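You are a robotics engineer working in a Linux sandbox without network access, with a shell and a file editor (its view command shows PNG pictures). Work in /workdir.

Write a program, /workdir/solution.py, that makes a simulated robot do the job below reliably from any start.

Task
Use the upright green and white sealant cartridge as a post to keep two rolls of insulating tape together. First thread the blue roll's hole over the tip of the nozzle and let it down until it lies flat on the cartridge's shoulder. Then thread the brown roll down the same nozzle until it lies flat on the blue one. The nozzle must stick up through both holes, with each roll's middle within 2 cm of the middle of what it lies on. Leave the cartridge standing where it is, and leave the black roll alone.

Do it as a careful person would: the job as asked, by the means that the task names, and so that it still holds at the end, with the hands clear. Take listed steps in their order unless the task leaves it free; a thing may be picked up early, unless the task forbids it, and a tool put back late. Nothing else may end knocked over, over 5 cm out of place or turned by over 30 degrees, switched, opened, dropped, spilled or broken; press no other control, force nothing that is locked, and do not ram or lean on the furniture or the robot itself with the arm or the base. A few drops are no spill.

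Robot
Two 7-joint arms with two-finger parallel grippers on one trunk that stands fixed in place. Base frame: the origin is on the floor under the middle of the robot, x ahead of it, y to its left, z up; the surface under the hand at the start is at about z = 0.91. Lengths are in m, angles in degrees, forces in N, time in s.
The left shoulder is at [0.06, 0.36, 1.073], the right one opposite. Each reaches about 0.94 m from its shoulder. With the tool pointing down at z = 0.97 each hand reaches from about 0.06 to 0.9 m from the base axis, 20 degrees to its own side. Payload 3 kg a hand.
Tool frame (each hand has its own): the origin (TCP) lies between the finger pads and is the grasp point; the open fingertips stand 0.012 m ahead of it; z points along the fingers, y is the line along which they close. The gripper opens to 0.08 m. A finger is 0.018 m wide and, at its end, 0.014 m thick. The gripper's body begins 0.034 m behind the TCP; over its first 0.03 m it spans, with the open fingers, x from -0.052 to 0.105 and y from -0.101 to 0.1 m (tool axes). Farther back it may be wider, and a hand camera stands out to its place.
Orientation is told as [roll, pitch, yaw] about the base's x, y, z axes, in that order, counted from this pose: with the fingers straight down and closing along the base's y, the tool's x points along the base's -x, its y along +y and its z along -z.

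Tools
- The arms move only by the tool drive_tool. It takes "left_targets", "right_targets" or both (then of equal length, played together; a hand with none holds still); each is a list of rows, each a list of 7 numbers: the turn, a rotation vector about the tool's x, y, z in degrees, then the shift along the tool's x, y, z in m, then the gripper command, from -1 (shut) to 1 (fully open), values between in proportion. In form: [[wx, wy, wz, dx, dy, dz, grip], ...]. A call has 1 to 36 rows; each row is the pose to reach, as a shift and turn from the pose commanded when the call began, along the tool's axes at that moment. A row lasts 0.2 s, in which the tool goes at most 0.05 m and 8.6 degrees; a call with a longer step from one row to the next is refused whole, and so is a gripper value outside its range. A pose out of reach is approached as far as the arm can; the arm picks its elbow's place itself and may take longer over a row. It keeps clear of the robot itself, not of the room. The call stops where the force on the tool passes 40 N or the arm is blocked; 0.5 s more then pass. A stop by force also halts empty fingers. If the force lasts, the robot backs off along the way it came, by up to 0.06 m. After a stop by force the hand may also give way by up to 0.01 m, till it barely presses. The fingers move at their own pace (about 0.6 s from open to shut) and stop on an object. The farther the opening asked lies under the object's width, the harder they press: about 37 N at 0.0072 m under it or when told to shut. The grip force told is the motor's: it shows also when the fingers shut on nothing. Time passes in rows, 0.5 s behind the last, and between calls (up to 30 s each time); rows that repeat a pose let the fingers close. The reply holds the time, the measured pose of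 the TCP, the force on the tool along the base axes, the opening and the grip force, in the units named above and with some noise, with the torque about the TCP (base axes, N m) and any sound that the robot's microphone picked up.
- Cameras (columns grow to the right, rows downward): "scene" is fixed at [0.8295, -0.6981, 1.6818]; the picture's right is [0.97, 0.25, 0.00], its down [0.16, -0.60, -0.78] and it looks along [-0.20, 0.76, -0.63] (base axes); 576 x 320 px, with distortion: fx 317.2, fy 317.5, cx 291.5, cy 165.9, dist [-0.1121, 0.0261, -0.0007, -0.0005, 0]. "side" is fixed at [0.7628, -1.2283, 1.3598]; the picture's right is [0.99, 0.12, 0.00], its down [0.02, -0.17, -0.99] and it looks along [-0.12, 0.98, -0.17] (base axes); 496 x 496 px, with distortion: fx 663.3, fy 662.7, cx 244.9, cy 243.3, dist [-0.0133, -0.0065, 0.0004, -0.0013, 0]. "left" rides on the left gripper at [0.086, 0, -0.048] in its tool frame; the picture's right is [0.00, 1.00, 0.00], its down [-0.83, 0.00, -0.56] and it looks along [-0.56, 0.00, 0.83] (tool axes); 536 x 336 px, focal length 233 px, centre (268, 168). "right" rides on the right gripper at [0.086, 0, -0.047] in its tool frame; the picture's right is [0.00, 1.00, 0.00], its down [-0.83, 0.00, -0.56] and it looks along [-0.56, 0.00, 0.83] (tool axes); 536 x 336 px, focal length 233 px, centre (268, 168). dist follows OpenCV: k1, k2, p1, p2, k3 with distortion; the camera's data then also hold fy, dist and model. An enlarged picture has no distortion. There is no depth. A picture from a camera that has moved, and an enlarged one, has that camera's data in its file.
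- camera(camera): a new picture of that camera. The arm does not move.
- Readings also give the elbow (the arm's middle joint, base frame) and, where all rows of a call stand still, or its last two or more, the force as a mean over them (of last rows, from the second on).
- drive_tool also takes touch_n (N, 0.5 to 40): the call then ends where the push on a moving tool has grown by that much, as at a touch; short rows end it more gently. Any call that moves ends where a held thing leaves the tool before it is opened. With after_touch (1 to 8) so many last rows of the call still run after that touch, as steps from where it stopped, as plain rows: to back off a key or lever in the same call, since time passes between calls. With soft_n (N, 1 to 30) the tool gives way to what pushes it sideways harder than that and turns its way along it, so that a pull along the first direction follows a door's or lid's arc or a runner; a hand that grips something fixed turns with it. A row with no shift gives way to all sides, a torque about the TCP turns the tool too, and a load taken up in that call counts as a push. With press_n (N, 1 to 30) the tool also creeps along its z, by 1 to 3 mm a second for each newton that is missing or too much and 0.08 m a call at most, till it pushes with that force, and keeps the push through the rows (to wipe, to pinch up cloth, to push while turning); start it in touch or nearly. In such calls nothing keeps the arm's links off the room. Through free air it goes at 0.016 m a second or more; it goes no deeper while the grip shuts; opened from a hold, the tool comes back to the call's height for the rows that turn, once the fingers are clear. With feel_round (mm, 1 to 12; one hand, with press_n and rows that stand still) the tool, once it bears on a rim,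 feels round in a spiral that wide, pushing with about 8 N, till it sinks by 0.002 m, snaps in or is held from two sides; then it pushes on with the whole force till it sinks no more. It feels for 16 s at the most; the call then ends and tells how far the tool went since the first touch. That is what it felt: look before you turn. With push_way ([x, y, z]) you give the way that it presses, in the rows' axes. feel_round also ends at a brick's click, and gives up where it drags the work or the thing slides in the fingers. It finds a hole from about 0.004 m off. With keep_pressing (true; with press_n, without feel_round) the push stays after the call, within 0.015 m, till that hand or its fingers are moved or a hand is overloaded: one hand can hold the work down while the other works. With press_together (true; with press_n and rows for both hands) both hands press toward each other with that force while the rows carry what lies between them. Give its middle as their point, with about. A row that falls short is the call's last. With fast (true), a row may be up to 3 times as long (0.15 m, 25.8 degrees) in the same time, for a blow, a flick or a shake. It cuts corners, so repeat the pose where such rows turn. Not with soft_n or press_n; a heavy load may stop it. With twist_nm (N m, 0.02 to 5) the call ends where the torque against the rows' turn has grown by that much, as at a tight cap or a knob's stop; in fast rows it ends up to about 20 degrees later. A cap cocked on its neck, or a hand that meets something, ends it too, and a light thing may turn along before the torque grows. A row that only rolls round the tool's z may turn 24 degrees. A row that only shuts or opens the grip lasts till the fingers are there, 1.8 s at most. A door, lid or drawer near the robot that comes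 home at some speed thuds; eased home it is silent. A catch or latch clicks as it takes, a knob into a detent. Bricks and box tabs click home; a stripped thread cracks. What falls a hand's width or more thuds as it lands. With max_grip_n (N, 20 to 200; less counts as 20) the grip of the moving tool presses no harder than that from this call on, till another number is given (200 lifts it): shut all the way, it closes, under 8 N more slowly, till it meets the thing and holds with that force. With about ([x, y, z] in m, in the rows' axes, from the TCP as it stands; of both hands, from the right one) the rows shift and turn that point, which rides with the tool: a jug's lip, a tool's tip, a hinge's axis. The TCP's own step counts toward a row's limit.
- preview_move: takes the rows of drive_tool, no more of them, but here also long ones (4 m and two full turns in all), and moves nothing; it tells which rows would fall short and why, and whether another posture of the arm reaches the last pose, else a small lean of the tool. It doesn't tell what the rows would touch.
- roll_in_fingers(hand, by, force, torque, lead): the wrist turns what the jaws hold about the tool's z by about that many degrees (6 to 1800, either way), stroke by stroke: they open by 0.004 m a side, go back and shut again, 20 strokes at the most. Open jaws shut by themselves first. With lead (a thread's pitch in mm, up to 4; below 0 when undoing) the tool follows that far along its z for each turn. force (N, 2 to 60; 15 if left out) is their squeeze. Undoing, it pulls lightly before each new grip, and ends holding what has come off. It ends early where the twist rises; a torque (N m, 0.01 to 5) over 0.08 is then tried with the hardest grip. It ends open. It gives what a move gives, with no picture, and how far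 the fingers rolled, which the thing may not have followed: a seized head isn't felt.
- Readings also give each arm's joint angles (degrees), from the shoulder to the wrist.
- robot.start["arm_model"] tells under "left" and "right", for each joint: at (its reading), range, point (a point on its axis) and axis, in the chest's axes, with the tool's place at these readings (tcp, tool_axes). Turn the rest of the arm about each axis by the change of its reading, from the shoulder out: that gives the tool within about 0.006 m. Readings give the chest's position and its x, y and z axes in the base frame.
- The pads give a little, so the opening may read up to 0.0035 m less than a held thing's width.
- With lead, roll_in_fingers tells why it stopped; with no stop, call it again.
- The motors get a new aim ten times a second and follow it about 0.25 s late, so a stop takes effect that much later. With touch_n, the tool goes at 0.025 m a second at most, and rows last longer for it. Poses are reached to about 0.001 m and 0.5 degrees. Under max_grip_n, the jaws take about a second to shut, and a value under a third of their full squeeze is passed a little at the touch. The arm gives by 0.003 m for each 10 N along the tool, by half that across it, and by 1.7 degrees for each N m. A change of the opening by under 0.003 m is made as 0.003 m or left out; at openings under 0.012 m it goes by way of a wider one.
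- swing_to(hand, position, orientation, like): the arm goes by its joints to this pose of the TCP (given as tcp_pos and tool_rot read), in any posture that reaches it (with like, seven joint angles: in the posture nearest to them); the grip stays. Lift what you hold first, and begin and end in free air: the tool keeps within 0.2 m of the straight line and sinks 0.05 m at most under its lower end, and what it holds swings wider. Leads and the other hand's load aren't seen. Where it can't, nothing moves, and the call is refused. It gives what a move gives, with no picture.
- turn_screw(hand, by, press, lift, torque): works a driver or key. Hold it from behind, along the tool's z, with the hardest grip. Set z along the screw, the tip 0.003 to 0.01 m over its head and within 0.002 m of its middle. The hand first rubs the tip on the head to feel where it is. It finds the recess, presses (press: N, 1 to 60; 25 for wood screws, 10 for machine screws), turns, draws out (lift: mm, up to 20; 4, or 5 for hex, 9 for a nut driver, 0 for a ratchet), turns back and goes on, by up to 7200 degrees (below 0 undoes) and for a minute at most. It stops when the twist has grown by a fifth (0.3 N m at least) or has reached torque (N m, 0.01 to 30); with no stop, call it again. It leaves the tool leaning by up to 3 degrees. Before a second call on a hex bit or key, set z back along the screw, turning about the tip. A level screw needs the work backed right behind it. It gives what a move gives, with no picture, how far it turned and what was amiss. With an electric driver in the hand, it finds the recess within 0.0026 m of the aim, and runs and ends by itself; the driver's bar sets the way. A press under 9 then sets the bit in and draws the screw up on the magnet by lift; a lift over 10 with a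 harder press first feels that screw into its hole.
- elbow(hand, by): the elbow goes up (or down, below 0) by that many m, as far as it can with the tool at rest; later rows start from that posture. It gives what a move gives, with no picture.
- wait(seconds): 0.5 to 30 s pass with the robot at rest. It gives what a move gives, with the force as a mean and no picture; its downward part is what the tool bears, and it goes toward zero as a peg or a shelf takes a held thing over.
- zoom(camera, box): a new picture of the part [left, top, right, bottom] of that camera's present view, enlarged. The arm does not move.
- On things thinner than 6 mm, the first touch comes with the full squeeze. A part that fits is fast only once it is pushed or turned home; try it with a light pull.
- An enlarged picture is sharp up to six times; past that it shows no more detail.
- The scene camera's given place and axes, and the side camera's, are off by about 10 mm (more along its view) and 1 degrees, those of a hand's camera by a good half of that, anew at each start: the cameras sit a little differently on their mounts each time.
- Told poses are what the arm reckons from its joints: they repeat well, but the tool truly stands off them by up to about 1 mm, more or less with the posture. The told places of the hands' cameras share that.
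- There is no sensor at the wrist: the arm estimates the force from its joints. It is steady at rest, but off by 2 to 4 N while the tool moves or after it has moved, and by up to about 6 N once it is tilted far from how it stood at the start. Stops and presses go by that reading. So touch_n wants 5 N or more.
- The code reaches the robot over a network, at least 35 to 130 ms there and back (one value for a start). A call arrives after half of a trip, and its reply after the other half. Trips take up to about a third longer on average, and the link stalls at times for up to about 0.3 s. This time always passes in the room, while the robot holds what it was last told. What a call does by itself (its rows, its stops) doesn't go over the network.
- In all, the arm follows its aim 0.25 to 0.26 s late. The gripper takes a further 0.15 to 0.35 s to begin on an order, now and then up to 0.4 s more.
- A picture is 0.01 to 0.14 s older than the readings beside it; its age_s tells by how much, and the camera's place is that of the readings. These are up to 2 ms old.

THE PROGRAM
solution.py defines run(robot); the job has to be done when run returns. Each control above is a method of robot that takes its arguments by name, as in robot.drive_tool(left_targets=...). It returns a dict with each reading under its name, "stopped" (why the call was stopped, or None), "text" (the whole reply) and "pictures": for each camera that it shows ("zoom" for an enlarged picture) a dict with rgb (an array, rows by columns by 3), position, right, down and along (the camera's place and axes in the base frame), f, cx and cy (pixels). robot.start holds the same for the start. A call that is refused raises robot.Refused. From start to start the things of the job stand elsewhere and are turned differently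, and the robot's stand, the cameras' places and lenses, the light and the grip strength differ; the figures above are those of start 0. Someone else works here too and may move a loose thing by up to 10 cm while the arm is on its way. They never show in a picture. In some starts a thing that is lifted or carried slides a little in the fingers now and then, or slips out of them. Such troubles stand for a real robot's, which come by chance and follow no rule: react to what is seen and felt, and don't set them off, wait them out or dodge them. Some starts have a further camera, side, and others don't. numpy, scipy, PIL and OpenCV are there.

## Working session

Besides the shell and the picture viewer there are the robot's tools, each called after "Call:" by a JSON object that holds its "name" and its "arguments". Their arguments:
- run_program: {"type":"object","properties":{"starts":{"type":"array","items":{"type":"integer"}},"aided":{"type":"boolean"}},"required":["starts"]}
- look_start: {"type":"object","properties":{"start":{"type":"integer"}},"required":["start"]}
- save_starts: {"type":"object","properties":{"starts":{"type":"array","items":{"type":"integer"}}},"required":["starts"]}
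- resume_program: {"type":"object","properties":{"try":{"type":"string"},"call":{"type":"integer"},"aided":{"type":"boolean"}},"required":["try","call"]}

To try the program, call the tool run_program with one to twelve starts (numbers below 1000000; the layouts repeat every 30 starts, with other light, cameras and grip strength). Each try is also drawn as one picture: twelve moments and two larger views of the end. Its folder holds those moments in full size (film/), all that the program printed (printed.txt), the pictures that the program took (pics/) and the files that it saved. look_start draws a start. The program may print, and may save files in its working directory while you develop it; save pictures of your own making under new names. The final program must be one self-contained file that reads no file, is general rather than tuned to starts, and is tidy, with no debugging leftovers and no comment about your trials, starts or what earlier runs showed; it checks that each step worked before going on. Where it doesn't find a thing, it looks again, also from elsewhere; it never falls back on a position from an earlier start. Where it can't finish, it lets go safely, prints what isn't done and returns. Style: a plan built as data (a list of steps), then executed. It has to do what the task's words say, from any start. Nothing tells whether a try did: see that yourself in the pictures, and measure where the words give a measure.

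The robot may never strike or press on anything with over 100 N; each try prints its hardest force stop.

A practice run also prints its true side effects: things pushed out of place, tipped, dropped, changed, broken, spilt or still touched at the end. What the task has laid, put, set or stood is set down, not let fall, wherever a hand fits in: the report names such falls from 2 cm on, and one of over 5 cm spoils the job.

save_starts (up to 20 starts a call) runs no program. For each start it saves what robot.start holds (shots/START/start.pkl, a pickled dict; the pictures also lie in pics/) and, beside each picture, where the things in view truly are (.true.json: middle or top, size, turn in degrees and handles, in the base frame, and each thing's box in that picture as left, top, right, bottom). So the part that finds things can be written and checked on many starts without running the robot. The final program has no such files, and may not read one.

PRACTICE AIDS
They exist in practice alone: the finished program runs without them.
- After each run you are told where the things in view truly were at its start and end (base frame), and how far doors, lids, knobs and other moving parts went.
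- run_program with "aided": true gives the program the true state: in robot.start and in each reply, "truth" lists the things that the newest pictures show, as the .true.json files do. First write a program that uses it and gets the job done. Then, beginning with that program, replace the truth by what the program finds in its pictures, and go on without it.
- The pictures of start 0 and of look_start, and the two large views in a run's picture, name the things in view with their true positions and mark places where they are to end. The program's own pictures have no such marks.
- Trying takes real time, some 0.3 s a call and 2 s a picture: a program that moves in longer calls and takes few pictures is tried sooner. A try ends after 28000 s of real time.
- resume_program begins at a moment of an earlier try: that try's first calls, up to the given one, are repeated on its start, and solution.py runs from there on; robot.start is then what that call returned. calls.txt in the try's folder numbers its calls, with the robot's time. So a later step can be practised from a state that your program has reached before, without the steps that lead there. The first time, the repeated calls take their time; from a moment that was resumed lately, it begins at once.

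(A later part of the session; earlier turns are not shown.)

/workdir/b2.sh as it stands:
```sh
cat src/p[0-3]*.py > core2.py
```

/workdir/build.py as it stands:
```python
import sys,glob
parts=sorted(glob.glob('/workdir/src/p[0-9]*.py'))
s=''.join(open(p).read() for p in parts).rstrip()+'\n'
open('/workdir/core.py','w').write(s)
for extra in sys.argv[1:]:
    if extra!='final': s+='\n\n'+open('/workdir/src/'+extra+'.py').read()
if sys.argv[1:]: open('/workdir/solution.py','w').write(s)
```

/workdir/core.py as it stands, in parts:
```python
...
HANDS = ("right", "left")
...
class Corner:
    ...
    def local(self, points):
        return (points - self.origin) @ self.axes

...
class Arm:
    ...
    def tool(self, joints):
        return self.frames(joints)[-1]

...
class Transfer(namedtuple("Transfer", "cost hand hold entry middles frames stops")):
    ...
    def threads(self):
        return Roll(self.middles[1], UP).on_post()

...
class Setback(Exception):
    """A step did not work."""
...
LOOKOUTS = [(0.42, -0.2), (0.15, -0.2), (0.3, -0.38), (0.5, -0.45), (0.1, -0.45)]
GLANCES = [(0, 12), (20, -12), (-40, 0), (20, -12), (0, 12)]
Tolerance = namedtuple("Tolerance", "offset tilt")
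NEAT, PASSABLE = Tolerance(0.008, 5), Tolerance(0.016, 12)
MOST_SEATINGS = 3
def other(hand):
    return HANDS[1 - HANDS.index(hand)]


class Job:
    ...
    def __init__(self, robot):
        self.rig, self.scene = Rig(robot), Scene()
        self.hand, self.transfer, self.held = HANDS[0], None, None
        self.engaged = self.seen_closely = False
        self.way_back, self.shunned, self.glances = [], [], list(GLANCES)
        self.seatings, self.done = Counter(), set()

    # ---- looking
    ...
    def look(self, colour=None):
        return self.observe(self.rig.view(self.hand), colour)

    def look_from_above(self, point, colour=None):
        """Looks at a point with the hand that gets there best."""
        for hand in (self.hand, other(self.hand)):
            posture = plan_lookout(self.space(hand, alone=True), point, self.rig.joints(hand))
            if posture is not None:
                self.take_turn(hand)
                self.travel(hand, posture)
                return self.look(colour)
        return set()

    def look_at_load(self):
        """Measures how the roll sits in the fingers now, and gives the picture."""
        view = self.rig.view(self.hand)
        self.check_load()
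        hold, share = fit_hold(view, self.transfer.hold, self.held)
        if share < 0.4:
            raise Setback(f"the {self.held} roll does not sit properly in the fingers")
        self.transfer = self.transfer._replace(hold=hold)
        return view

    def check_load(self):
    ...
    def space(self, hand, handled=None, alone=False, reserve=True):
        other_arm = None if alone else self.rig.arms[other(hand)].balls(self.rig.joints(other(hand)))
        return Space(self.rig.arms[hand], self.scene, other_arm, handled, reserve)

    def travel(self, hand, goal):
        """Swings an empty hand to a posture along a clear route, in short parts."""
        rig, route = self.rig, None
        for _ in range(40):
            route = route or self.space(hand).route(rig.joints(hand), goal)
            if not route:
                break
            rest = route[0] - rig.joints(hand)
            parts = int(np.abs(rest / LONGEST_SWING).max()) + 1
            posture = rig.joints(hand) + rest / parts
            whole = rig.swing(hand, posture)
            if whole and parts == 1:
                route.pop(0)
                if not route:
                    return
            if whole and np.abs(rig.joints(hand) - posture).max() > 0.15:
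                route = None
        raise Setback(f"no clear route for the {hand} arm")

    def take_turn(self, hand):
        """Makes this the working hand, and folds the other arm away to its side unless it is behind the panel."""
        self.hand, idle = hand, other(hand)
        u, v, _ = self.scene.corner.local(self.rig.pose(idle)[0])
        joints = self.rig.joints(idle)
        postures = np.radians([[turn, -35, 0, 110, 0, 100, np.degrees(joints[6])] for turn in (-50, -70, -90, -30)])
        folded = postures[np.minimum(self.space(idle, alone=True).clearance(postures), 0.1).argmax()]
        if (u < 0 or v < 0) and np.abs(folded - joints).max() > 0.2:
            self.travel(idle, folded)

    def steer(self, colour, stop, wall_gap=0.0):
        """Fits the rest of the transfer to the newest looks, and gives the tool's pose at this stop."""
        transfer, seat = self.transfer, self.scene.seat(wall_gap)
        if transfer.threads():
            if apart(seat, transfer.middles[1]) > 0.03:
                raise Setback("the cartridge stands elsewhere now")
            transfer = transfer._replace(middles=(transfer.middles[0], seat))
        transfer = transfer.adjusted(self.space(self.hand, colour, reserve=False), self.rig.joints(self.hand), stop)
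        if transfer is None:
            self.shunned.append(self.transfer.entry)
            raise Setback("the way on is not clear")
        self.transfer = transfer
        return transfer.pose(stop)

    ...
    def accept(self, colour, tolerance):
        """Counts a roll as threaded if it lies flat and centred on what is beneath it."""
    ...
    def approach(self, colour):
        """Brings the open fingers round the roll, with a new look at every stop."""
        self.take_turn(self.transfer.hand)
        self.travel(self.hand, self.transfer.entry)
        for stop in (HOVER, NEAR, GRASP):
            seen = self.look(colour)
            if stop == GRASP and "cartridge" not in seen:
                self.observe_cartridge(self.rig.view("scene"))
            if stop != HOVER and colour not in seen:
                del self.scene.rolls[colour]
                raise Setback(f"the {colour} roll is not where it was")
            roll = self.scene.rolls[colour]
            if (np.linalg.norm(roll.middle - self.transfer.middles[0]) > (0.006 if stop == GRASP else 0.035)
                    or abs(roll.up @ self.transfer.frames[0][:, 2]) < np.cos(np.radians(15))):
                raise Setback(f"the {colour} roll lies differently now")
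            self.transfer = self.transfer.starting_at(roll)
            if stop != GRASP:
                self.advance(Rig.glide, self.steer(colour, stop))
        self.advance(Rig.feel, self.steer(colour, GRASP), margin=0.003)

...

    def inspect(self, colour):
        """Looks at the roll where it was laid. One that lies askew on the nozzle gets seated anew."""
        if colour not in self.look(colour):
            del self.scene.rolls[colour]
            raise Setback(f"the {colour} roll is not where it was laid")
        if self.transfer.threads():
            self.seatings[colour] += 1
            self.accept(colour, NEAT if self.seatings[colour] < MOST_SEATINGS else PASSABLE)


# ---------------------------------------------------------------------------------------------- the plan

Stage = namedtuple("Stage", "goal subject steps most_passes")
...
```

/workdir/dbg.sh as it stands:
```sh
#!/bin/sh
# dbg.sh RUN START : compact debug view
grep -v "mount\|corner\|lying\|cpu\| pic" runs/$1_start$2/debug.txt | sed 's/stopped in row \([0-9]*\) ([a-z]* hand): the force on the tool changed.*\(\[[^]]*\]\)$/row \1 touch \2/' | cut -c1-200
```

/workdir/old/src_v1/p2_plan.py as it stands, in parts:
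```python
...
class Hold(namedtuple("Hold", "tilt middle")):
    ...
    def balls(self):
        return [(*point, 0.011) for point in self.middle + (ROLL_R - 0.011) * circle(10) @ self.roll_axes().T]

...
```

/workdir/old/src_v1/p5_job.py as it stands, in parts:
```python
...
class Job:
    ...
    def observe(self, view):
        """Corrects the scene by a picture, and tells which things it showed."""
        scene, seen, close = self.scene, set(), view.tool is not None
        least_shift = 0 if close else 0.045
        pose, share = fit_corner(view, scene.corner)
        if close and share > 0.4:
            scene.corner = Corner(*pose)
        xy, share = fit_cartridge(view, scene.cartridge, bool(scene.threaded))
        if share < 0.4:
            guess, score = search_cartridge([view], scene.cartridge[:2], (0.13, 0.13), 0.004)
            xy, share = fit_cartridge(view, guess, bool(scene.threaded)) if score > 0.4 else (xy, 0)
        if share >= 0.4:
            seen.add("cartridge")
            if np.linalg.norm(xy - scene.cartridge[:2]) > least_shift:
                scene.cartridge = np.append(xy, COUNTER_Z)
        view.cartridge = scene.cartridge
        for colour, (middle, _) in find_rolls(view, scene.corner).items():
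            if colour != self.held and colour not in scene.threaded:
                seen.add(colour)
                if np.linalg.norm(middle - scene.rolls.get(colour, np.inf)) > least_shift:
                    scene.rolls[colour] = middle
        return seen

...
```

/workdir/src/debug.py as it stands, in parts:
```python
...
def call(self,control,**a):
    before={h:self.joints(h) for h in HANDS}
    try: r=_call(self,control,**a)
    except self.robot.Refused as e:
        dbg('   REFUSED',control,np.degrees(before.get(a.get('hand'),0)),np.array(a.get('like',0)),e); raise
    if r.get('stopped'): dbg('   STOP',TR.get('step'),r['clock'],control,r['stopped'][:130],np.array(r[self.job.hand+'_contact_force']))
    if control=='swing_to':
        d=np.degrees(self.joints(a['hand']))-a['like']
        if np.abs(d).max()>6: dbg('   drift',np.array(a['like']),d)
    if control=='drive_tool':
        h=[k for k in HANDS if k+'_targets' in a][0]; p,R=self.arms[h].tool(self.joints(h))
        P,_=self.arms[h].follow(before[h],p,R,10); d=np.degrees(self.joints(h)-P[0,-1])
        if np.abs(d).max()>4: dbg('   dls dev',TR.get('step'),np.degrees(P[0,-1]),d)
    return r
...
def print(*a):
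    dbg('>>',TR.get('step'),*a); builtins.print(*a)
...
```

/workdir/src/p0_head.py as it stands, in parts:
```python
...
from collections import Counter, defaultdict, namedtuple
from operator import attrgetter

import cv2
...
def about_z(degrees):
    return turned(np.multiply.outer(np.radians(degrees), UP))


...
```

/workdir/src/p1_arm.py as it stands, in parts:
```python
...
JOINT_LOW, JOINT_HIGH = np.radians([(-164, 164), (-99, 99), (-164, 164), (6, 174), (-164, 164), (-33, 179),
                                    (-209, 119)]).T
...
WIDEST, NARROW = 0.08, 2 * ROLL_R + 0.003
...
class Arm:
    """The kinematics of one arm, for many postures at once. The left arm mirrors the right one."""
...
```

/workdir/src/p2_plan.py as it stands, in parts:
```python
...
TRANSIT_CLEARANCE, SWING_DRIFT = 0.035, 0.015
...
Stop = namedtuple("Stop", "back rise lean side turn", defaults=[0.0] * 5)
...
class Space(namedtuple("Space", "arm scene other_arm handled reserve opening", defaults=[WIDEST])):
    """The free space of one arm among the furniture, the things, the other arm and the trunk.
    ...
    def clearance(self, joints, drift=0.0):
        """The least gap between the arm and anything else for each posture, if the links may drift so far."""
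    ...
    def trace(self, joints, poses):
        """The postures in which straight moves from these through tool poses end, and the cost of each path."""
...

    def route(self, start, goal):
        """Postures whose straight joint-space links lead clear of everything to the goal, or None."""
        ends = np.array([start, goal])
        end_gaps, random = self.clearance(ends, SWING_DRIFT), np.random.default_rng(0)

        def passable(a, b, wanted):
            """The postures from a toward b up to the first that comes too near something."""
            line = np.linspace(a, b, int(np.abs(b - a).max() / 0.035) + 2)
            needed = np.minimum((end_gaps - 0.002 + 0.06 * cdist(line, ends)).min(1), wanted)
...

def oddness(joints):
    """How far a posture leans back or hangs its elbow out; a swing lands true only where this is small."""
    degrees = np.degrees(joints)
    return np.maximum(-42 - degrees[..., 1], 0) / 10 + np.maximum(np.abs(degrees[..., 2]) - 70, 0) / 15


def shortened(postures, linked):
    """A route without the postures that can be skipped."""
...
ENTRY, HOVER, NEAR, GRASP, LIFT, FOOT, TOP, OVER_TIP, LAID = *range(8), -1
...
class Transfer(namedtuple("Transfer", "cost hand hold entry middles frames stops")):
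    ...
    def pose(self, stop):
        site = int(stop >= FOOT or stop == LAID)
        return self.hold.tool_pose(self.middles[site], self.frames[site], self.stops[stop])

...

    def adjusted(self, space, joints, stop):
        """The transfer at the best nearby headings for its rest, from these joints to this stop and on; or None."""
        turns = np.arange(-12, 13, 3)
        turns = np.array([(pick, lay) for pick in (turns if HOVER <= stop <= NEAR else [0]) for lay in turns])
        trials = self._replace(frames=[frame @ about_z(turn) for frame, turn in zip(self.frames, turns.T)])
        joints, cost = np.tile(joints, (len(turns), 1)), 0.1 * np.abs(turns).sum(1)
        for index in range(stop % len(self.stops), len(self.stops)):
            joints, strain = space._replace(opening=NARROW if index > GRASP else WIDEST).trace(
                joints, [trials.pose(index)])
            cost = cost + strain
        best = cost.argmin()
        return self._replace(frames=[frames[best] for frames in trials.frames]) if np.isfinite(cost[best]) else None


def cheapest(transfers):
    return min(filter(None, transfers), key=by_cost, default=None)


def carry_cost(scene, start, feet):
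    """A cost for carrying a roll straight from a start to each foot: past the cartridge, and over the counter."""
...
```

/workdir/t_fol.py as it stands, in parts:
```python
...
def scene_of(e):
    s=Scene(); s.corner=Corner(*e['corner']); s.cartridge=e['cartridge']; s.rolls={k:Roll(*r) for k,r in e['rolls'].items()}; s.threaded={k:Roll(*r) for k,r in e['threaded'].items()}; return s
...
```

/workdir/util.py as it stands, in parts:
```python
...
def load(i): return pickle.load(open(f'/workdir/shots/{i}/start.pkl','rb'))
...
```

```bash
cd /workdir && export OMP_NUM_THREADS=1 && python3 - <<'E'
p='src/p2_plan.py'; s=open(p).read()
a=s.index('    def adjusted'); b=s.index('def cheapest')
s=s[:a]+'''    def adjusted(self, space, joints, stop):
        """The transfer with its headings and last lean trimmed for the rest of the way from this stop on; or None."""
        turns = range(-12, 13, 3)
        options = (turns, turns, [0]) if HOVER <= stop <= NEAR else ([0], turns, (0, 2, 4))
        pick, lay, lean = np.array(list(product(*options))).T
        frames = np.stack([self.frames[0] @ about_z(pick), self.frames[1] @ about_z(lay)])
        stops = np.repeat(self.stops[:, None], len(lean), 1)
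        stops[LAID, :, Stop._fields.index("lean")] = lean
        trials = self._replace(frames=frames, stops=stops)
        joints, cost = np.tile(joints, (len(lean), 1)), 0.1 * (np.abs(pick) + np.abs(lay)) + 1.5 * lean
        for index in range(stop % len(stops), len(stops)):
            joints, strain = space._replace(opening=NARROW if index > GRASP else WIDEST).trace(
                joints, [trials.pose(index)])
            cost = cost + strain
        best = cost.argmin()
        return self._replace(frames=frames[:, best], stops=stops[:, best]) if np.isfinite(cost[best]) else None


'''+s[b:]
a=s.index('    def route('); b=s.index('def oddness')
s=s[:a]+'''    def route(self, start, goal, random):
        """Postures whose straight joint-space links lead clear of everything to the goal, or None."""
        ends = np.array([start, goal])
        end_gaps = self.clearance(ends, SWING_DRIFT)

        def passable(a, b, wanted):
            """The postures from a toward b up to the first that comes too near something."""
            line = np.linspace(a, b, int(np.abs(b - a).max() / 0.035) + 2)
            needed = np.minimum((end_gaps - 0.002 + 0.06 * cdist(line, ends)).min(1), wanted)
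            good = (self.clearance(line, SWING_DRIFT) >= needed) & (oddness(line) <= oddness(ends).max() + 0.1)
            return line if good.all() else line[:good.argmin()]

        def linked(a, b, wanted):
            return np.allclose(passable(a, b, wanted)[-1:].sum(0), b)

        def grow(tree, target, wanted):
            nearest = min(tree, key=lambda branch: np.abs(branch[-1] - target).sum())
            line = passable(nearest[-1], target, wanted)
            if len(line) < 2:
                return None
            tree.append(nearest + [line[-1]])
            return tree[-1]

        for wanted in TRANSIT_CLEARANCE / np.array([1, 2, 4]):
            if linked(start, goal, wanted):
                return [goal]
            trees, routes = ([[start]], [[goal]]), []
            for attempt in range(1000):
                side = int(len(trees[1]) < len(trees[0]))
                near = random.choice([branch[-1] for branch in trees[side]])
                target = near + random.random() ** 2 * (ends[1 - side] - near) + random.normal(0, 0.4, 7)
                one = grow(trees[side], np.clip(target, JOINT_LOW + 0.25, JOINT_HIGH - 0.25), wanted)
                two = one and grow(trees[1 - side], one[-1], wanted)
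                if two and np.allclose(one[-1], two[-1]):
                    chain_of_postures = (one + two[-2::-1])[::1 - 2 * side]
                    routes.append(shortened(chain_of_postures, lambda a, b: linked(a, b, wanted)))
                    if len(routes) == 5:
                        break
            if routes:
                return min(routes, key=lambda r: np.linalg.norm(np.diff(r, axis=0), axis=1).sum())[1:]
        return None


'''+s[b:]
open(p,'w').write(s)
p='src/p0_head.py'; s=open(p).read()
s=s.replace("from operator import attrgetter\n","from itertools import product\nfrom operator import attrgetter\n")
open(p,'w').write(s)
E
sh b2.sh; cat > t_rt.py <<'E'
from t_fol import *
import time,core_old
cases=[]
for run,k,h in(('022_start36',-1,'left'),('022_start66',3,'left'),('022_start66',5,'left'),('022_start79',3,'right'),('022_start79',11,'right'),('022_start49',3,'right'),('022_start22',3,'left'),('020_start11',3,'left'),('020_start7',3,'right'),('022_start28',3,'left')):
    L=pickle.load(open('runs/%s/log.pkl'%run,'rb')); e=L[k]; s=scene_of(e); o='left' if h=='right' else 'right'
    q=e['joints'][h]; sp=Space(Arm(h),s,Arm(o).balls(e['joints'][o]),None,True)
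    P=np.radians([[turn,-35,0,110,0,100,np.degrees(q[6])] for turn in(-50,-70,-90,-30)]); goal=P[np.minimum(sp.clearance(P),.1).argmax()]
    out=[]
    for seed in range(4):
        t=time.time(); r=sp.route(q,goal,np.random.default_rng(seed))
        if r:
            R=np.array([q]+r); line=np.concatenate([np.linspace(a,b,30) for a,b in zip(R,R[1:])])
            out.append('n%d len %.1f gap %.0f %.1fs'%(len(r),np.linalg.norm(np.diff(R,axis=0),axis=1).sum(),sp.clearance(line).min()*1000,time.time()-t))
        else: out.append('NONE %.1fs'%(time.time()-t))
    t=time.time(); r=core_old.Space(core_old.Arm(h),*sp[1:]).route(q,goal)
    print(run,k,'gap %.0f'%(sp.clearance(q)*1000),out,'old',r and (len(r),np.linalg.norm(np.diff([q]+r,axis=0),axis=1).sum().round(1)),'%.1f'%(time.time()-t))
E
python3 t_rt.py
```

```text
022_start36 -1 gap 25 ['n4 len 6.2 gap 25 1.2s', 'n5 len 7.1 gap 25 1.8s', 'n4 len 7.5 gap 25 0.8s', 'n4 len 6.5 gap 25 1.3s'] old None 2.5
022_start66 3 gap 47 ['n6 len 7.6 gap 40 2.3s', 'n4 len 6.7 gap 29 5.5s', 'n5 len 7.6 gap 36 1.4s', 'n5 len 8.5 gap 19 5.7s'] old None 2.9
022_start66 5 gap 20 ['n6 len 6.8 gap 20 3.9s', 'n5 len 7.2 gap 19 3.5s', 'n6 len 7.1 gap 20 4.1s', 'n5 len 6.9 gap 19 3.9s'] old (5, np.float64(8.8)) 1.8
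022_start79 3 gap 24 ['n1 len 3.8 gap 24 0.0s', 'n1 len 3.8 gap 24 0.0s', 'n1 len 3.8 gap 24 0.0s', 'n1 len 3.8 gap 24 0.0s'] old (1, np.float64(3.8)) 0.0
022_start79 11 gap 32 ['n2 len 4.4 gap 32 0.0s', 'n2 len 3.8 gap 32 0.0s', 'n2 len 3.9 gap 32 0.1s', 'n2 len 3.8 gap 32 0.0s'] old (2, np.float64(4.0)) 0.0
022_start49 3 gap 32 ['n1 len 2.7 gap 32 0.0s', 'n1 len 2.7 gap 32 0.0s', 'n1 len 2.7 gap 32 0.0s', 'n1 len 2.7 gap 32 0.0s'] old (1, np.float64(2.7)) 0.0
022_start22 3 gap 186 ['n3 len 4.2 gap 36 0.2s', 'n3 len 3.7 gap 41 0.4s', 'n3 len 3.7 gap 40 0.2s', 'n3 len 4.3 gap 60 0.3s'] old (3, np.float64(3.2)) 0.3
020_start11 3 gap 199 ['n3 len 3.9 gap 45 0.2s', 'n3 len 4.2 gap 40 0.5s', 'n2 len 3.6 gap 46 0.4s', 'n3 len 4.1 gap 36 0.3s'] old (2, np.float64(4.3)) 0.6
020_start7 3 gap 53 ['n1 len 3.2 gap 46 0.0s', 'n1 len 3.2 gap 46 0.0s', 'n1 len 3.2 gap 46 0.0s', 'n1 len 3.2 gap 46 0.0s'] old (1, np.float64(3.2)) 0.0
022_start28 3 gap 96 ['n3 len 4.3 gap 93 0.3s', 'n2 len 4.3 gap 96 0.4s', 'n3 len 4.2 gap 43 0.5s', 'n2 len 4.3 gap 41 0.1s'] old (2, np.float64(4.2)) 0.4
```

```bash
cd /workdir && export OMP_NUM_THREADS=1 && python3 - <<'E'
p='src/p5_job.py'; s=open(p).read()
s=s.replace('''        self.seatings, self.done = Counter(), set()
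''','''        self.seatings, self.done, self.random = Counter(), set(), np.random.default_rng(0)
''')
s=s.replace("route(rig.joints(hand), goal)","route(rig.joints(hand), goal, self.random)")
s=s.replace('''                self.take_turn(hand)
                self.travel(hand, posture)
''','''                self.bring(hand, posture)
''')
s=s.replace('''        self.take_turn(self.transfer.hand)
        self.travel(self.hand, self.transfer.entry)
''','''        self.bring(self.transfer.hand, self.transfer.entry)
''')
s=s.replace('''        raise Setback(f"no clear route for the {hand} arm")
''','''        self.shunned.append(goal)
        raise Setback(f"no clear route for the {hand} arm")
''')
a=s.index('    def take_turn'); b=s.index('    def steer')
s=s[:a]+'''    def bring(self, hand, posture):
        """Takes a hand to a posture as the working one. The other arm folds away unless it is behind the panel."""
        rig, idle = self.rig, other(hand)
        self.hand, joints = hand, rig.joints(idle)
        u, v, _ = self.scene.corner.local(rig.pose(idle)[0])
        folds = np.radians([[turn, back, 0, 110, 0, 100, np.degrees(joints[6])] for turn, back in FOLDS])
        gaps = self.space(idle)._replace(other_arm=rig.arms[hand].balls(posture)).clearance(folds)
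        folded = folds[(np.minimum(gaps, 0.08) - 0.005 * np.linalg.norm(folds - joints, axis=1)).argmax()]
        if (u < 0 or v < 0) and np.abs(folded - joints).max() > 0.2:
            self.travel(idle, folded)
        self.travel(hand, posture)

'''+s[b:]
s=s.replace('''GLANCES =''','''FOLDS = [(-50, -35), (-70, -35), (-90, -35), (-70, -10), (-95, -10)]
GLANCES =''')
s=s.replace('''        if share < 0.4:
            raise Setback(f"the {self.held} roll does not sit properly in the fingers")
        self.transfer = self.transfer._replace(hold=hold)
        return view
''','''        if share >= 0.4:
            self.transfer = self.transfer._replace(hold=hold)
        elif self.transfer.threads():
            raise Setback(f"the {self.held} roll does not sit properly in the fingers")
        return view
''')
a=s.index('    def inspect'); b=s.index('# -----',a)
s=s[:a]+'''    def inspect(self, colour):
        """Looks at a roll that was laid on the nozzle. One that lies askew gets seated anew."""
        if not self.transfer.threads():
            return
        if colour not in self.look(colour):
            del self.scene.rolls[colour]
            raise Setback(f"the {colour} roll is not where it was laid")
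        self.seatings[colour] += 1
        self.accept(colour, NEAT if self.seatings[colour] < MOST_SEATINGS else PASSABLE)


'''+s[b:]
open(p,'w').write(s)
p='src/debug.py'; s=open(p).read()
s=s.replace("np.array(r[self.job.hand+'_contact_force']))","np.array(r[self.job.hand+'_contact_force']),'\\n      q',np.degrees(self.joints(self.job.hand)))")
open(p,'w').write(s)
E
python3 build.py debug; awk 'length>120' core.py; sh b2.sh; cat > t_fold.py <<'E'
from t_plan import *
FOLDS = [(-50, -35), (-70, -35), (-90, -35), (-70, -10), (-95, -10)]
F=np.radians([[t,b,0,110,0,100,30] for t,b in FOLDS])
print(Arm('right').tool(F)[0])
for i in range(30):
    s=scene_of(i); print(i,np.degrees(s.corner.pose[2]).round(),*[(Space(Arm(h),s,None,None,True).clearance(F)*1000).round() for h in HANDS])
E
python3 t_fold.py
```

```text
[[ 0. -1.  1.]
 [ 0. -1.  1.]
 [ 0. -1.  1.]
 [ 0. -1.  1.]
 [ 0. -1.  1.]]
0 -0.0 [133. 137. 141. 207. 207.] [ 62.  68. 141.   2. 177.]
1 -0.0 [133. 137. 141. 207. 207.] [ 92.  61. 141. -24. 131.]
2 -0.0 [85. 79. 76. 79. 77.] [-60. -48.   6. -22.  76.]
3 0.0 [133. 137. 139. 142. 139.] [-10. -34.  26. -60.  30.]
4 0.0 [133. 137. 141. 207. 207.] [133. 137. 141.  88. 207.]
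5 -0.0 [133. 137. 141. 207. 207.] [133. 134. 141.  59. 207.]
6 -0.0 [133. 137. 141. 207. 207.] [ 91.  59. 141. -23. 132.]
7 -0.0 [133. 137. 141. 188. 181.] [-53. -27.  44. -60.  80.]
8 -0.0 [133. 137. 141. 207. 207.] [113. 137. 141. 143. 207.]
9 -0.0 [133. 137. 141. 207. 207.] [ 89.  57. 141. -27. 128.]
10 -0.0 [133. 137. 141. 207. 207.] [133. 137. 141. 207. 207.]
11 -0.0 [133. 137. 141. 207. 207.] [133. 137. 141.  91. 207.]
12 -45.0 [133. 137. 131. 148. 128.] [133. 137. 141. 207. 207.]
13 -0.0 [133. 137. 141. 144. 141.] [-10. -32.  27. -60.  32.]
14 -0.0 [133. 137. 141. 207. 207.] [133. 137. 141. 124. 207.]
15 -0.0 [133. 137. 141. 207. 207.] [133. 128. 141.  26. 182.]
16 -0.0 [133. 137. 141. 207. 207.] [133. 137. 141. 207. 207.]
17 -0.0 [133. 137. 141. 207. 207.] [ 92.  60. 141. -25. 130.]
18 -45.0 [133. 137. 132. 149. 129.] [133. 137. 141. 207. 207.]
19 -0.0 [133. 137. 141. 207. 207.] [ 68.  77. 141.  12. 187.]
20 0.0 [133. 137. 141. 207. 207.] [ 89.  57. 141. -26. 129.]
21 -0.0 [133. 137. 141. 207. 207.] [ 89.  58. 141. -23. 132.]
22 -0.0 [133. 137. 141. 207. 207.] [133. 137. 141. 142. 207.]
23 -0.0 [133. 137. 141. 207. 207.] [ 66.  73. 141.   8. 183.]
24 45.0 [133. 137. 141. 207. 207.] [  3.  46. 125.   8.  96.]
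25 -45.0 [133. 137. 141. 207. 207.] [133. 137. 141. 207. 207.]
26 -0.0 [133. 137. 141. 207. 207.] [ 62.  67. 141.   1. 177.]
27 -0.0 [133. 137. 141. 207. 207.] [133. 137. 141. 207. 207.]
28 -0.0 [133. 137. 141. 207. 207.] [133. 137. 141. 207. 207.]
29 -0.0 [133. 137. 141. 207. 207.] [133. 137. 141. 207. 207.]
```

Call:
{"name": "run_program", "arguments": {"starts": [36,66,96,126,28,58,18,20], "aided": true}}

```text
start 36: the program ran to its end; ended at 380 s after 168 calls; force stops 0; side effects: none; picture: runs/024_start36/film.png
truly, at the start (base frame, m): roll of insulating tape middle [0.881, 0.048, 0.919], turned 33.0 degrees; caulk cartridge middle [0.671, -0.04, 1.051], turned 56.0 degrees; roll of insulating tape middle [0.591, -0.183, 0.919], turned 89.0 degrees
truly, at the end (base frame, m): roll of insulating tape middle [0.671, -0.041, 1.136], turned 16.0 degrees; caulk cartridge middle [0.671, -0.04, 1.051], turned 56.0 degrees; roll of insulating tape middle [0.671, -0.04, 1.155], turned 145.0 degrees
Setback: the way on is not clear
Setback: the blue roll is not where it was
Setback: the blue roll slipped out of the fingers
Setback: the blue roll slipped out of the fingers
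Setback: the brown roll slipped out of the fingers
Done: both rolls lie on the cartridge, with the nozzle through their holes.

start 66: the program ran to its end; ended at 463 s after 160 calls; force stops 0; side effects: none; picture: runs/024_start66/film.png
truly, at the start (base frame, m): roll of insulating tape middle [0.881, 0.048, 0.919], turned 33.0 degrees; caulk cartridge middle [0.671, -0.04, 1.051], turned 56.0 degrees; roll of insulating tape middle [0.591, -0.183, 0.919], turned 89.0 degrees
truly, at the end (base frame, m): roll of insulating tape middle [0.881, 0.042, 0.919], turned 35.0 degrees; caulk cartridge middle [0.671, -0.04, 1.051], turned 56.0 degrees; roll of insulating tape middle [0.591, -0.183, 0.919], turned 89.0 degrees; roll of insulating tape middle [0.867, -0.08, 0.919], turned -90.0 degrees
Setback: the left hand met something on its way
Setback: neither hand can take the blue roll to the nozzle
Setback: neither hand can take the blue roll to the nozzle
Setback: neither hand can take the blue roll to the nozzle
Setback: neither hand can take the blue roll to the nozzle
Setback: neither hand can take the blue roll to the nozzle
Setback: neither hand can take the blue roll to the nozzle
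Setback: neither hand can take the blue roll to the nozzle
Setback: neither hand can take the blue roll to the nozzle
Setback: neither hand can take the blue roll to the nozzle
Setback: neither hand can take the blue roll to the nozzle
Setback: neither hand can take the blue roll to the nozzle
Setback: neither hand can take the blue roll to the nozzle
Setback: neither hand can take the blue roll to the nozzle
Setback: neither hand can take the blue roll to the nozzle
Setback: neither hand can take the blue roll to the nozzle
Not done: thread the blue roll onto the nozzle; thread the brown roll onto the blue one

start 96: the program ran to its end; ended at 169 s after 89 calls; force stops 0; side effects: none; picture: runs/024_start96/film.png
truly, at the start (base frame, m): roll of insulating tape middle [0.881, 0.048, 0.919], turned 33.0 degrees; caulk cartridge middle [0.671, -0.04, 1.051], turned 56.0 degrees; roll of insulating tape middle [0.591, -0.183, 0.919], turned 89.0 degrees
truly, at the end (base frame, m): roll of insulating tape middle [0.67, -0.04, 1.136], turned 18.0 degrees; caulk cartridge middle [0.671, -0.04, 1.051], turned 56.0 degrees; roll of insulating tape middle [0.67, -0.039, 1.155], turned 146.0 degrees
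Done: both rolls lie on the cartridge, with the nozzle through their holes.

start 126: the program ran to its end; ended at 302 s after 140 calls; force stops 0; side effects: none; picture: runs/024_start126/film.png
truly, at the start (base frame, m): roll of insulating tape middle [0.881, 0.048, 0.919], turned 33.0 degrees; caulk cartridge middle [0.671, -0.04, 1.051], turned 56.0 degrees; roll of insulating tape middle [0.591, -0.183, 0.919], turned 89.0 degrees
truly, at the end (base frame, m): roll of insulating tape middle [0.672, -0.042, 1.136], turned -5.0 degrees; caulk cartridge middle [0.671, -0.04, 1.051], turned 56.0 degrees; roll of insulating tape middle [0.672, -0.04, 1.155], turned 141.0 degrees
Setback: the way on is not clear
Setback: the blue roll is not where it was
Setback: the blue roll slipped out of the fingers
Setback: the blue roll slipped out of the fingers
Done: both rolls lie on the cartridge, with the nozzle through their holes.

start 28: the program ran to its end; ended at 91 s after 69 calls; force stops 0; side effects: none; picture: runs/024_start28/film.png
truly, at the start (base frame, m): roll of insulating tape middle [0.777, 0.014, 0.919], turned 62.0 degrees; caulk cartridge middle [0.925, 0.027, 1.051], turned 83.0 degrees; roll of insulating tape middle [0.703, -0.133, 0.919], turned -119.0 degrees
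truly, at the end (base frame, m): roll of insulating tape middle [0.926, 0.027, 1.136], turned 46.0 degrees; caulk cartridge middle [0.925, 0.027, 1.051], turned 83.0 degrees; roll of insulating tape middle [0.926, 0.028, 1.155], turned -107.0 degrees; roll of insulating tape middle [0.887, -0.08, 0.919], turned -90.0 degrees
Setback: the brown roll slipped out of the fingers
Done: both rolls lie on the cartridge, with the nozzle through their holes.

start 58: the program ran to its end; ended at 169 s after 131 calls; force stops 0; side effects: none; picture: runs/024_start58/film.png
truly, at the start (base frame, m): roll of insulating tape middle [0.777, 0.014, 0.919], turned 62.0 degrees; caulk cartridge middle [0.925, 0.027, 1.051], turned 83.0 degrees; roll of insulating tape middle [0.703, -0.133, 0.919], turned -119.0 degrees
truly, at the end (base frame, m): roll of insulating tape middle [0.924, 0.026, 1.136], turned 79.0 degrees; caulk cartridge middle [0.925, 0.027, 1.051], turned 83.0 degrees; roll of insulating tape middle [0.923, 0.025, 1.155], turned -138.0 degrees; roll of insulating tape middle [0.887, -0.08, 0.919], turned -90.0 degrees
Setback: the blue roll slipped out of the fingers
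Setback: the blue roll slipped out of the fingers
Setback: the brown roll slipped out of the fingers
Setback: the brown roll slipped out of the fingers
Setback: the brown roll slipped out of the fingers
Done: both rolls lie on the cartridge, with the nozzle through their holes.

start 18: the program ran to its end; ended at 94 s after 71 calls; force stops 0; side effects: none; picture: runs/024_start18/film.png
truly, at the start (base frame, m): roll of insulating tape middle [0.787, 0.011, 0.919], turned 7.0 degrees; caulk cartridge middle [0.877, -0.109, 1.051], turned -92.0 degrees; roll of insulating tape middle [0.63, -0.186, 0.919], turned -89.0 degrees
truly, at the end (base frame, m): roll of insulating tape middle [0.876, -0.109, 1.136], turned 27.0 degrees; caulk cartridge middle [0.877, -0.109, 1.051], turned -92.0 degrees; roll of insulating tape middle [0.877, -0.109, 1.155], turned -55.0 degrees; roll of insulating tape middle [0.828, -0.303, 0.919], turned -135.0 degrees
Setback: the blue roll slipped out of the fingers
Done: both rolls lie on the cartridge, with the nozzle through their holes.

start 20: the program ran to its end; ended at 80 s after 56 calls; force stops 0; side effects: none; picture: runs/024_start20/film.png
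truly, at the start (base frame, m): roll of insulating tape middle [0.432, 0.0, 0.919], turned 163.0 degrees; caulk cartridge middle [0.863, -0.073, 1.051], turned -94.0 degrees; roll of insulating tape middle [0.503, -0.125, 0.919], turned -131.0 degrees
truly, at the end (base frame, m): roll of insulating tape middle [0.863, -0.074, 1.136], turned -165.0 degrees; caulk cartridge middle [0.863, -0.073, 1.051], turned -94.0 degrees; roll of insulating tape middle [0.862, -0.074, 1.155], turned -83.0 degrees; roll of insulating tape middle [0.769, -0.08, 0.919], turned -90.0 degrees
Done: both rolls lie on the cartridge, with the nozzle through their holes.
```

```bash
cd /workdir && ./dbg.sh 024 66 | head -24 | cut -c1-170; grep corner runs/024_start66/debug.txt | head -12; for k in 36 96 126; do echo == $k; ./dbg.sh 024 $k | grep -v "cart\|roll b" | head -24 | cut -c1-170; done
```

```text
     cart 0.86 [1.3 5.6]
     cart 0.60 [-4.5 -1.2]
     cart 0.79 [ 1.2 18.4]
PLAN l-33 cost 43.0 138>92 RELAY [78.4  0.5 92. ] n=7 foot [0.  3.5] lean 0 entry [ 57.6  72.9 -96.   56.5 101.2  80.  -43. ]
     search blue 0.00 [  7.1 -12.2  25. ] 90/0
     roll blue unseen
     roll blue [-0.4 -0.1  0.5] 0/0
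     roll blue [ 1.  -1.2  0.5] 0/0
     cart 0.79 [-4.4 -1.3]
   STOP approach 53.5 drive_tool stopped in row 8 (left hand): the arm was blocked (forearm on something outside); the commanded pose is now the measured one [-3.4 -1.2  
      q [ 51.2  82.8 -77.1  54.  102.1  61.6 -52.1]
   STOP approach 55.2 drive_tool stopped in row 5 (left hand): the arm was blocked (forearm on something outside); the commanded pose is now the measured one [-2.4 -2.3  
      q [ 48.1  83.5 -76.9  50.3 101.7  61.4 -50.9]
  grip 0.056 t=56.6 w 66.4 F 37.0 z 926.7 [-2.4 -2.3  2.6] [-2.4 -2.3  2.6] gap -3.4
   STOP carry 57.5 drive_tool stopped in row 3 (left hand): the arm was blocked; the commanded pose is now the measured one [-2.  -2.2  2.2] 
      q [ 48.1  83.2 -76.9  50.  101.1  61.6 -50.6]
>> carry Setback: the left hand met something on its way
   STOP carry 59.3 drive_tool stopped in row 2 (left hand): the arm was blocked (forearm on something outside); the commanded pose is now the measured one [-3.5 -0.6  0.7
      q [ 48.   83.2 -76.7  49.5 101.   61.2 -50.9]
  grip 0.074 t=60.7 w 74.3 F 0.1 z 931.4 [-3.5 -0.6  0.7] [-3.7 -0.3  0.8] gap -7.4
  grip 0.080 t=65.3 w 79.9 F 0.2 z 1126.7 [-2.1 -0.3 -0.6] [-2.2 -0.3 -0.4] gap 22.1
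PLAN None
     roll blue [-0.  -2.6  0.5] 0/0
     cart 0.65 [ 0.3 -2.3]
     corner 0.63 [400.6 217.3  -0.8] gaps [328.3 237.5]
     corner 0.85 [388.8 215.2  -0.1] gaps [319.4 238.6]
     corner 0.54 [395.2 215.2  -0. ] gaps [333.6 256.3]
     corner 0.67 [397.3 215.2  -0. ] gaps [335.7 256.3]
     corner 0.10 [396.2 215.2  -0. ] gaps [334.6 256.3]
     corner 0.91 [394.4 211.1  -0.1] gaps [327.6 252.9]
     corner 0.96 [392.3 211.9  -0.1] gaps [326.8 253.5]
     corner 0.96 [391.8 211.4  -0. ] gaps [326.8 253.5]
     corner 0.95 [391.6 211.3   0. ] gaps [326.5 253.5]
     corner 0.95 [391.8 211.    0.1] gaps [326.7 253.2]
     corner 0.95 [391.6 210.4   0.1] gaps [326.6 253. ]
     corner 0.95 [391.5 209.9   0.1] gaps [326.7 253. ]
== 36
PLAN l-33 cost 44.0 135>90 RELAY [77.8 -0.3 92. ] n=7 foot [0.  3.5] lean 0 entry [ 59.4  71.1 -93.9  58.7  99.3  79.8 -46. ]
   drift [ 70.7   3.1 -13.1  87.9  42.4 118.4   4.8] [-18.2   0.   19.   -0.1  -0.7  -0.4   0.5]
     search blue 0.00 [14.3  3.5 25. ] 90/0
>> approach Setback: the way on is not clear
  grip 0.080 t=49.4 w 80.0 F 0.1 z 1024.1 [-2.2  1.2 -0.3] [-2.2  1.2 -0.4] gap 2.6
PLAN None
   drift [  76.5   47.9  -68.    84.7   25.6   35.2 -153. ] [-1.8 -2.9  3.6  0.2 -6.2 -0.9  3.4]
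PLAN None
PLAN l-33 cost 69.1 138>92 RELAY [78.7 -0.5 92. ] n=7 foot [0.  3.5] lean 0 entry [  64.9   80.2 -107.8   72.   111.2   88.2  -47.8]
   drift [  76.1   71.3 -108.6   60.8   61.6   74.2  -80.5] [  2.  -21.7  30.1   2.5 -38.8 -12.6  11.9]
   dls dev approach [ 48.3  88.7 -92.   50.8 115.6  70.8 -51.6] [-0.2 -3.4  6.5 -0.4 -6.4 -2.7 -0.9]
     search blue 0.00 [13.1 13.8 24. ] 90/0
>> approach Setback: the blue roll is not where it was
  grip 0.080 t=116.2 w 80.0 F 0.1 z 954.0 [-1.8  0.1  0.2] [-1.9  0.1  0.3] gap 1.3
     search blue 0.00 @[ 969.2 -582.3  940.8] 45
     search blue 0.82 [-12.3  -6.6   0.5] 0/0
PLAN r47 cost 21.1 -22>7 RELAY [69.8 10.4 92. ] n=7 foot [0.  3.5] lean 0 entry [  58.7   50.   -41.5   52.2   -9.9   59.1 -117.6]
   drift [ 69.7  40.9 -67.1  20.3 101.   95.7 -32.5] [ 8.3 -4.4  1.2 10.6 -8.4 -1.3 -4.5]
  grip 0.056 t=183.0 w 66.7 F 37.1 z 925.8 [-0.8  0.1  0.5] [-0.7  0.1  0.5] gap 16.7
   STOP carry 184.1 drive_tool stopped in row 3 (right hand): the held thing left the tool; the commanded pose is now the measured one [-0.3 -0.3  0.8] 
      q [  54.6   63.4  -36.7   56.5  -13.    43.8 -106.7]
>> carry Setback: the blue roll slipped out of the fingers
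  grip 0.080 t=185.5 w 80.0 F 0.1 z 960.7 [-0.3 -0.3  0.8] [-0.2 -0.4  0.8] gap 16.5
     search blue 1.00 [1.6 0.  0.5] 0/0
== 96
PLAN l-33 cost 46.9 140>95 RELAY [81.2 -0.7 92. ] n=7 foot [0.  3.5] lean 0 entry [  63.    77.6 -103.1   67.4  100.3   78.3  -31. ]
  grip 0.056 t=54.0 w 66.7 F 41.2 z 926.0 [-1.1 -1.  -2.6] [-1.  -1.  -2.7] gap -1.3
     HOLD 0.48 [-0.7  0.2 -6.4] -33.2 err [ 1.3 -0.5 -0.2] 0/0
     HOLD 0.48 [-0.5  0.8 -6.8] -34.0 err [-0.6 -1.4 -0.1] 1/0
  grip 0.080 t=61.9 w 79.8 F 0.0 z 926.3 [-1.3  0.  -2.7] [-1.4  0.  -2.3] gap 2.0
PLAN r52 cost 21.6 87>115 post n=9 foot [  9.  -18.2] lean 0 entry [-0.7 40.8 15.3 58.1 42.9 73.5 92.9]
   drift [-37.1 -48.2 -55.3  99.7  11.5 102.8 -78.6] [-10.6  10.7   0.1  -0.7   9.3   3.3  -9.1]
  grip 0.056 t=107.1 w 66.9 F 42.7 z 926.1 [-1.  -2.1  0.1] [-0.9 -2.2 -0.2] gap 0.8
     HOLD 0.93 [ 3.2 -0.3 -6.2] 49.9 err [ 0.6 -0.  -0.9] 2/0
     HOLD 0.94 [ 3.2 -0.2 -6.4] 49.8 err [ 0.2 -0.3 -0.7] 0/2
     HOLD 0.93 [ 3.3 -0.1 -6.4] 49.7 err [ 0.2 -0.4 -0. ] 0/2
     nozzle 0.88 [-0.8 -0.5]
     HOLD 0.94 [ 3.  -0.3 -6.2] 50.0 err [ 1.1  0.2 -0.1] 0/2
  grip 0.080 t=123.0 w 80.0 F 0.1 z 1142.8 [-1.  -0.1  1.8] [-1.1 -0.6  1.1] gap 15.5
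ACCEPT? blue [-1.1 -0.2 -0.5] tilt 0.7
PLAN r52 cost 21.0 -58>5 post n=9 foot [  9.  -20.1] lean 0 entry [ 25.9   0.5  19.8 111.3 -50.4  86.6 -64.9]
   drift [ 25.9   0.5  19.8 111.3 -50.4  86.6 -64.9] [ 7.   0.2 -6.9 -0.1 -0.1  0.2 -0. ]
  grip 0.056 t=150.2 w 66.7 F 41.8 z 926.1 [ 3.2 -0.7  1.7] [ 3.6 -0.7  1.8] gap 4.5
     HOLD 0.86 [ 2.5 -0.4 -6.5] 50.4 err [-0.4 -0.3 -0.1] 2/0
     HOLD 0.93 [ 2.4 -0.3 -6.4] 50.7 err [ 0.1 -0.2 -0.2] 0/1
     HOLD 0.96 [ 2.4 -0.2 -6.4] 51.3 err [-0.1 -0.2  0.8] 1/2
     nozzle 0.88 [-0.3  0.4]
     HOLD 0.96 [ 2.4 -0.3 -6.5] 50.8 err [-0.5 -0.7  0.6] 1/0
  grip 0.080 t=165.5 w 79.8 F 0.0 z 1162.2 [ 1.4 -1.6  1.9] [ 1.4 -0.8  1.7] gap 17.1
== 126
PLAN l-33 cost 48.9 135>90 RELAY [78.2 -0.4 92. ] n=7 foot [0.  3.5] lean 0 entry [ 57.4  75.1 -99.8  56.7 106.   82.8 -44.7]
   drift [ 79.   32.9 -45.3  52.   55.6  97.6 -20.8] [-3.5 -1.9  7.5  0.5 -4.6 -1.7  0.8]
>> approach Setback: the way on is not clear
PLAN None
   drift [  72.5   59.5  -83.7   66.8   63.1   56.5 -103.9] [-0.4 -3.9  5.3  0.8 -6.4 -3.2  1.2]
PLAN None
PLAN l-33 cost 57.4 135>90 RELAY [78.4 -0.7 92. ] n=7 foot [0.  3.5] lean 0 entry [ 59.9  78.6 -94.2  66.1 111.4  85.1 -66.3]
     search blue 0.79 [ 1.2 -0.8  0.5] 0/0
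     search blue 0.00 [ 2.6 -4.  -0.5] 0/0
>> approach Setback: the blue roll is not where it was
  grip 0.080 t=114.6 w 80.0 F 0.1 z 953.3 [0.5 0.6 1.3] [0.8 0.7 1.4] gap 1.4
     search blue 0.00 @[ 970.8 -516.   940.8] 45
     search blue 0.00 @[ 645.8 -310.6  940.8] 45
     search blue 0.99 [-0.6 -1.9  0.5] 0/0
PLAN l42 cost 12.8 15>0 RELAY [73.4 10.  92. ] n=7 foot [0.  3.5] lean 0 entry [  69.4   38.7  -61.5   85.5   12.7   38.1 -147.4]
   drift [  84.9   42.5  -63.9   77.2   13.4    5.2 -165.7] [-23.3 -14.   33.2  -4.5 -66.8   7.1  45. ]
  grip 0.056 t=173.9 w 67.0 F 38.9 z 925.7 [-0.3  0.4  2.6] [-1.   0.5  3.3] gap 19.8
     HOLD 0.67 [ 2.5 -0.  -5.3] 40.5 err [0.5 0.5 1.1] 1/0
   STOP carry 176.6 drive_tool stopped in row 4 (left hand): the held thing left the tool; the commanded pose is now the measured one [0.  0.9 1. ] 
      q [  63.1   36.3  -42.7  113.    11.1    4.2 -154.2]
>> carry Setback: the blue roll slipped out of the fingers
  grip 0.080 t=178.2 w 80.0 F 0.0 z 959.1 [0.  0.9 1. ] [-0.2  0.9  1.2] gap 10.2
     search blue 1.00 [-0.7 -1.1  0.5] 0/0
PLAN r52 cost 24.3 0>-38 post n=9 foot [  9.  -18.2] lean 0 entry [ 45.4  15.   -2.8  98.3 -56.9  39.  -99.7]
```

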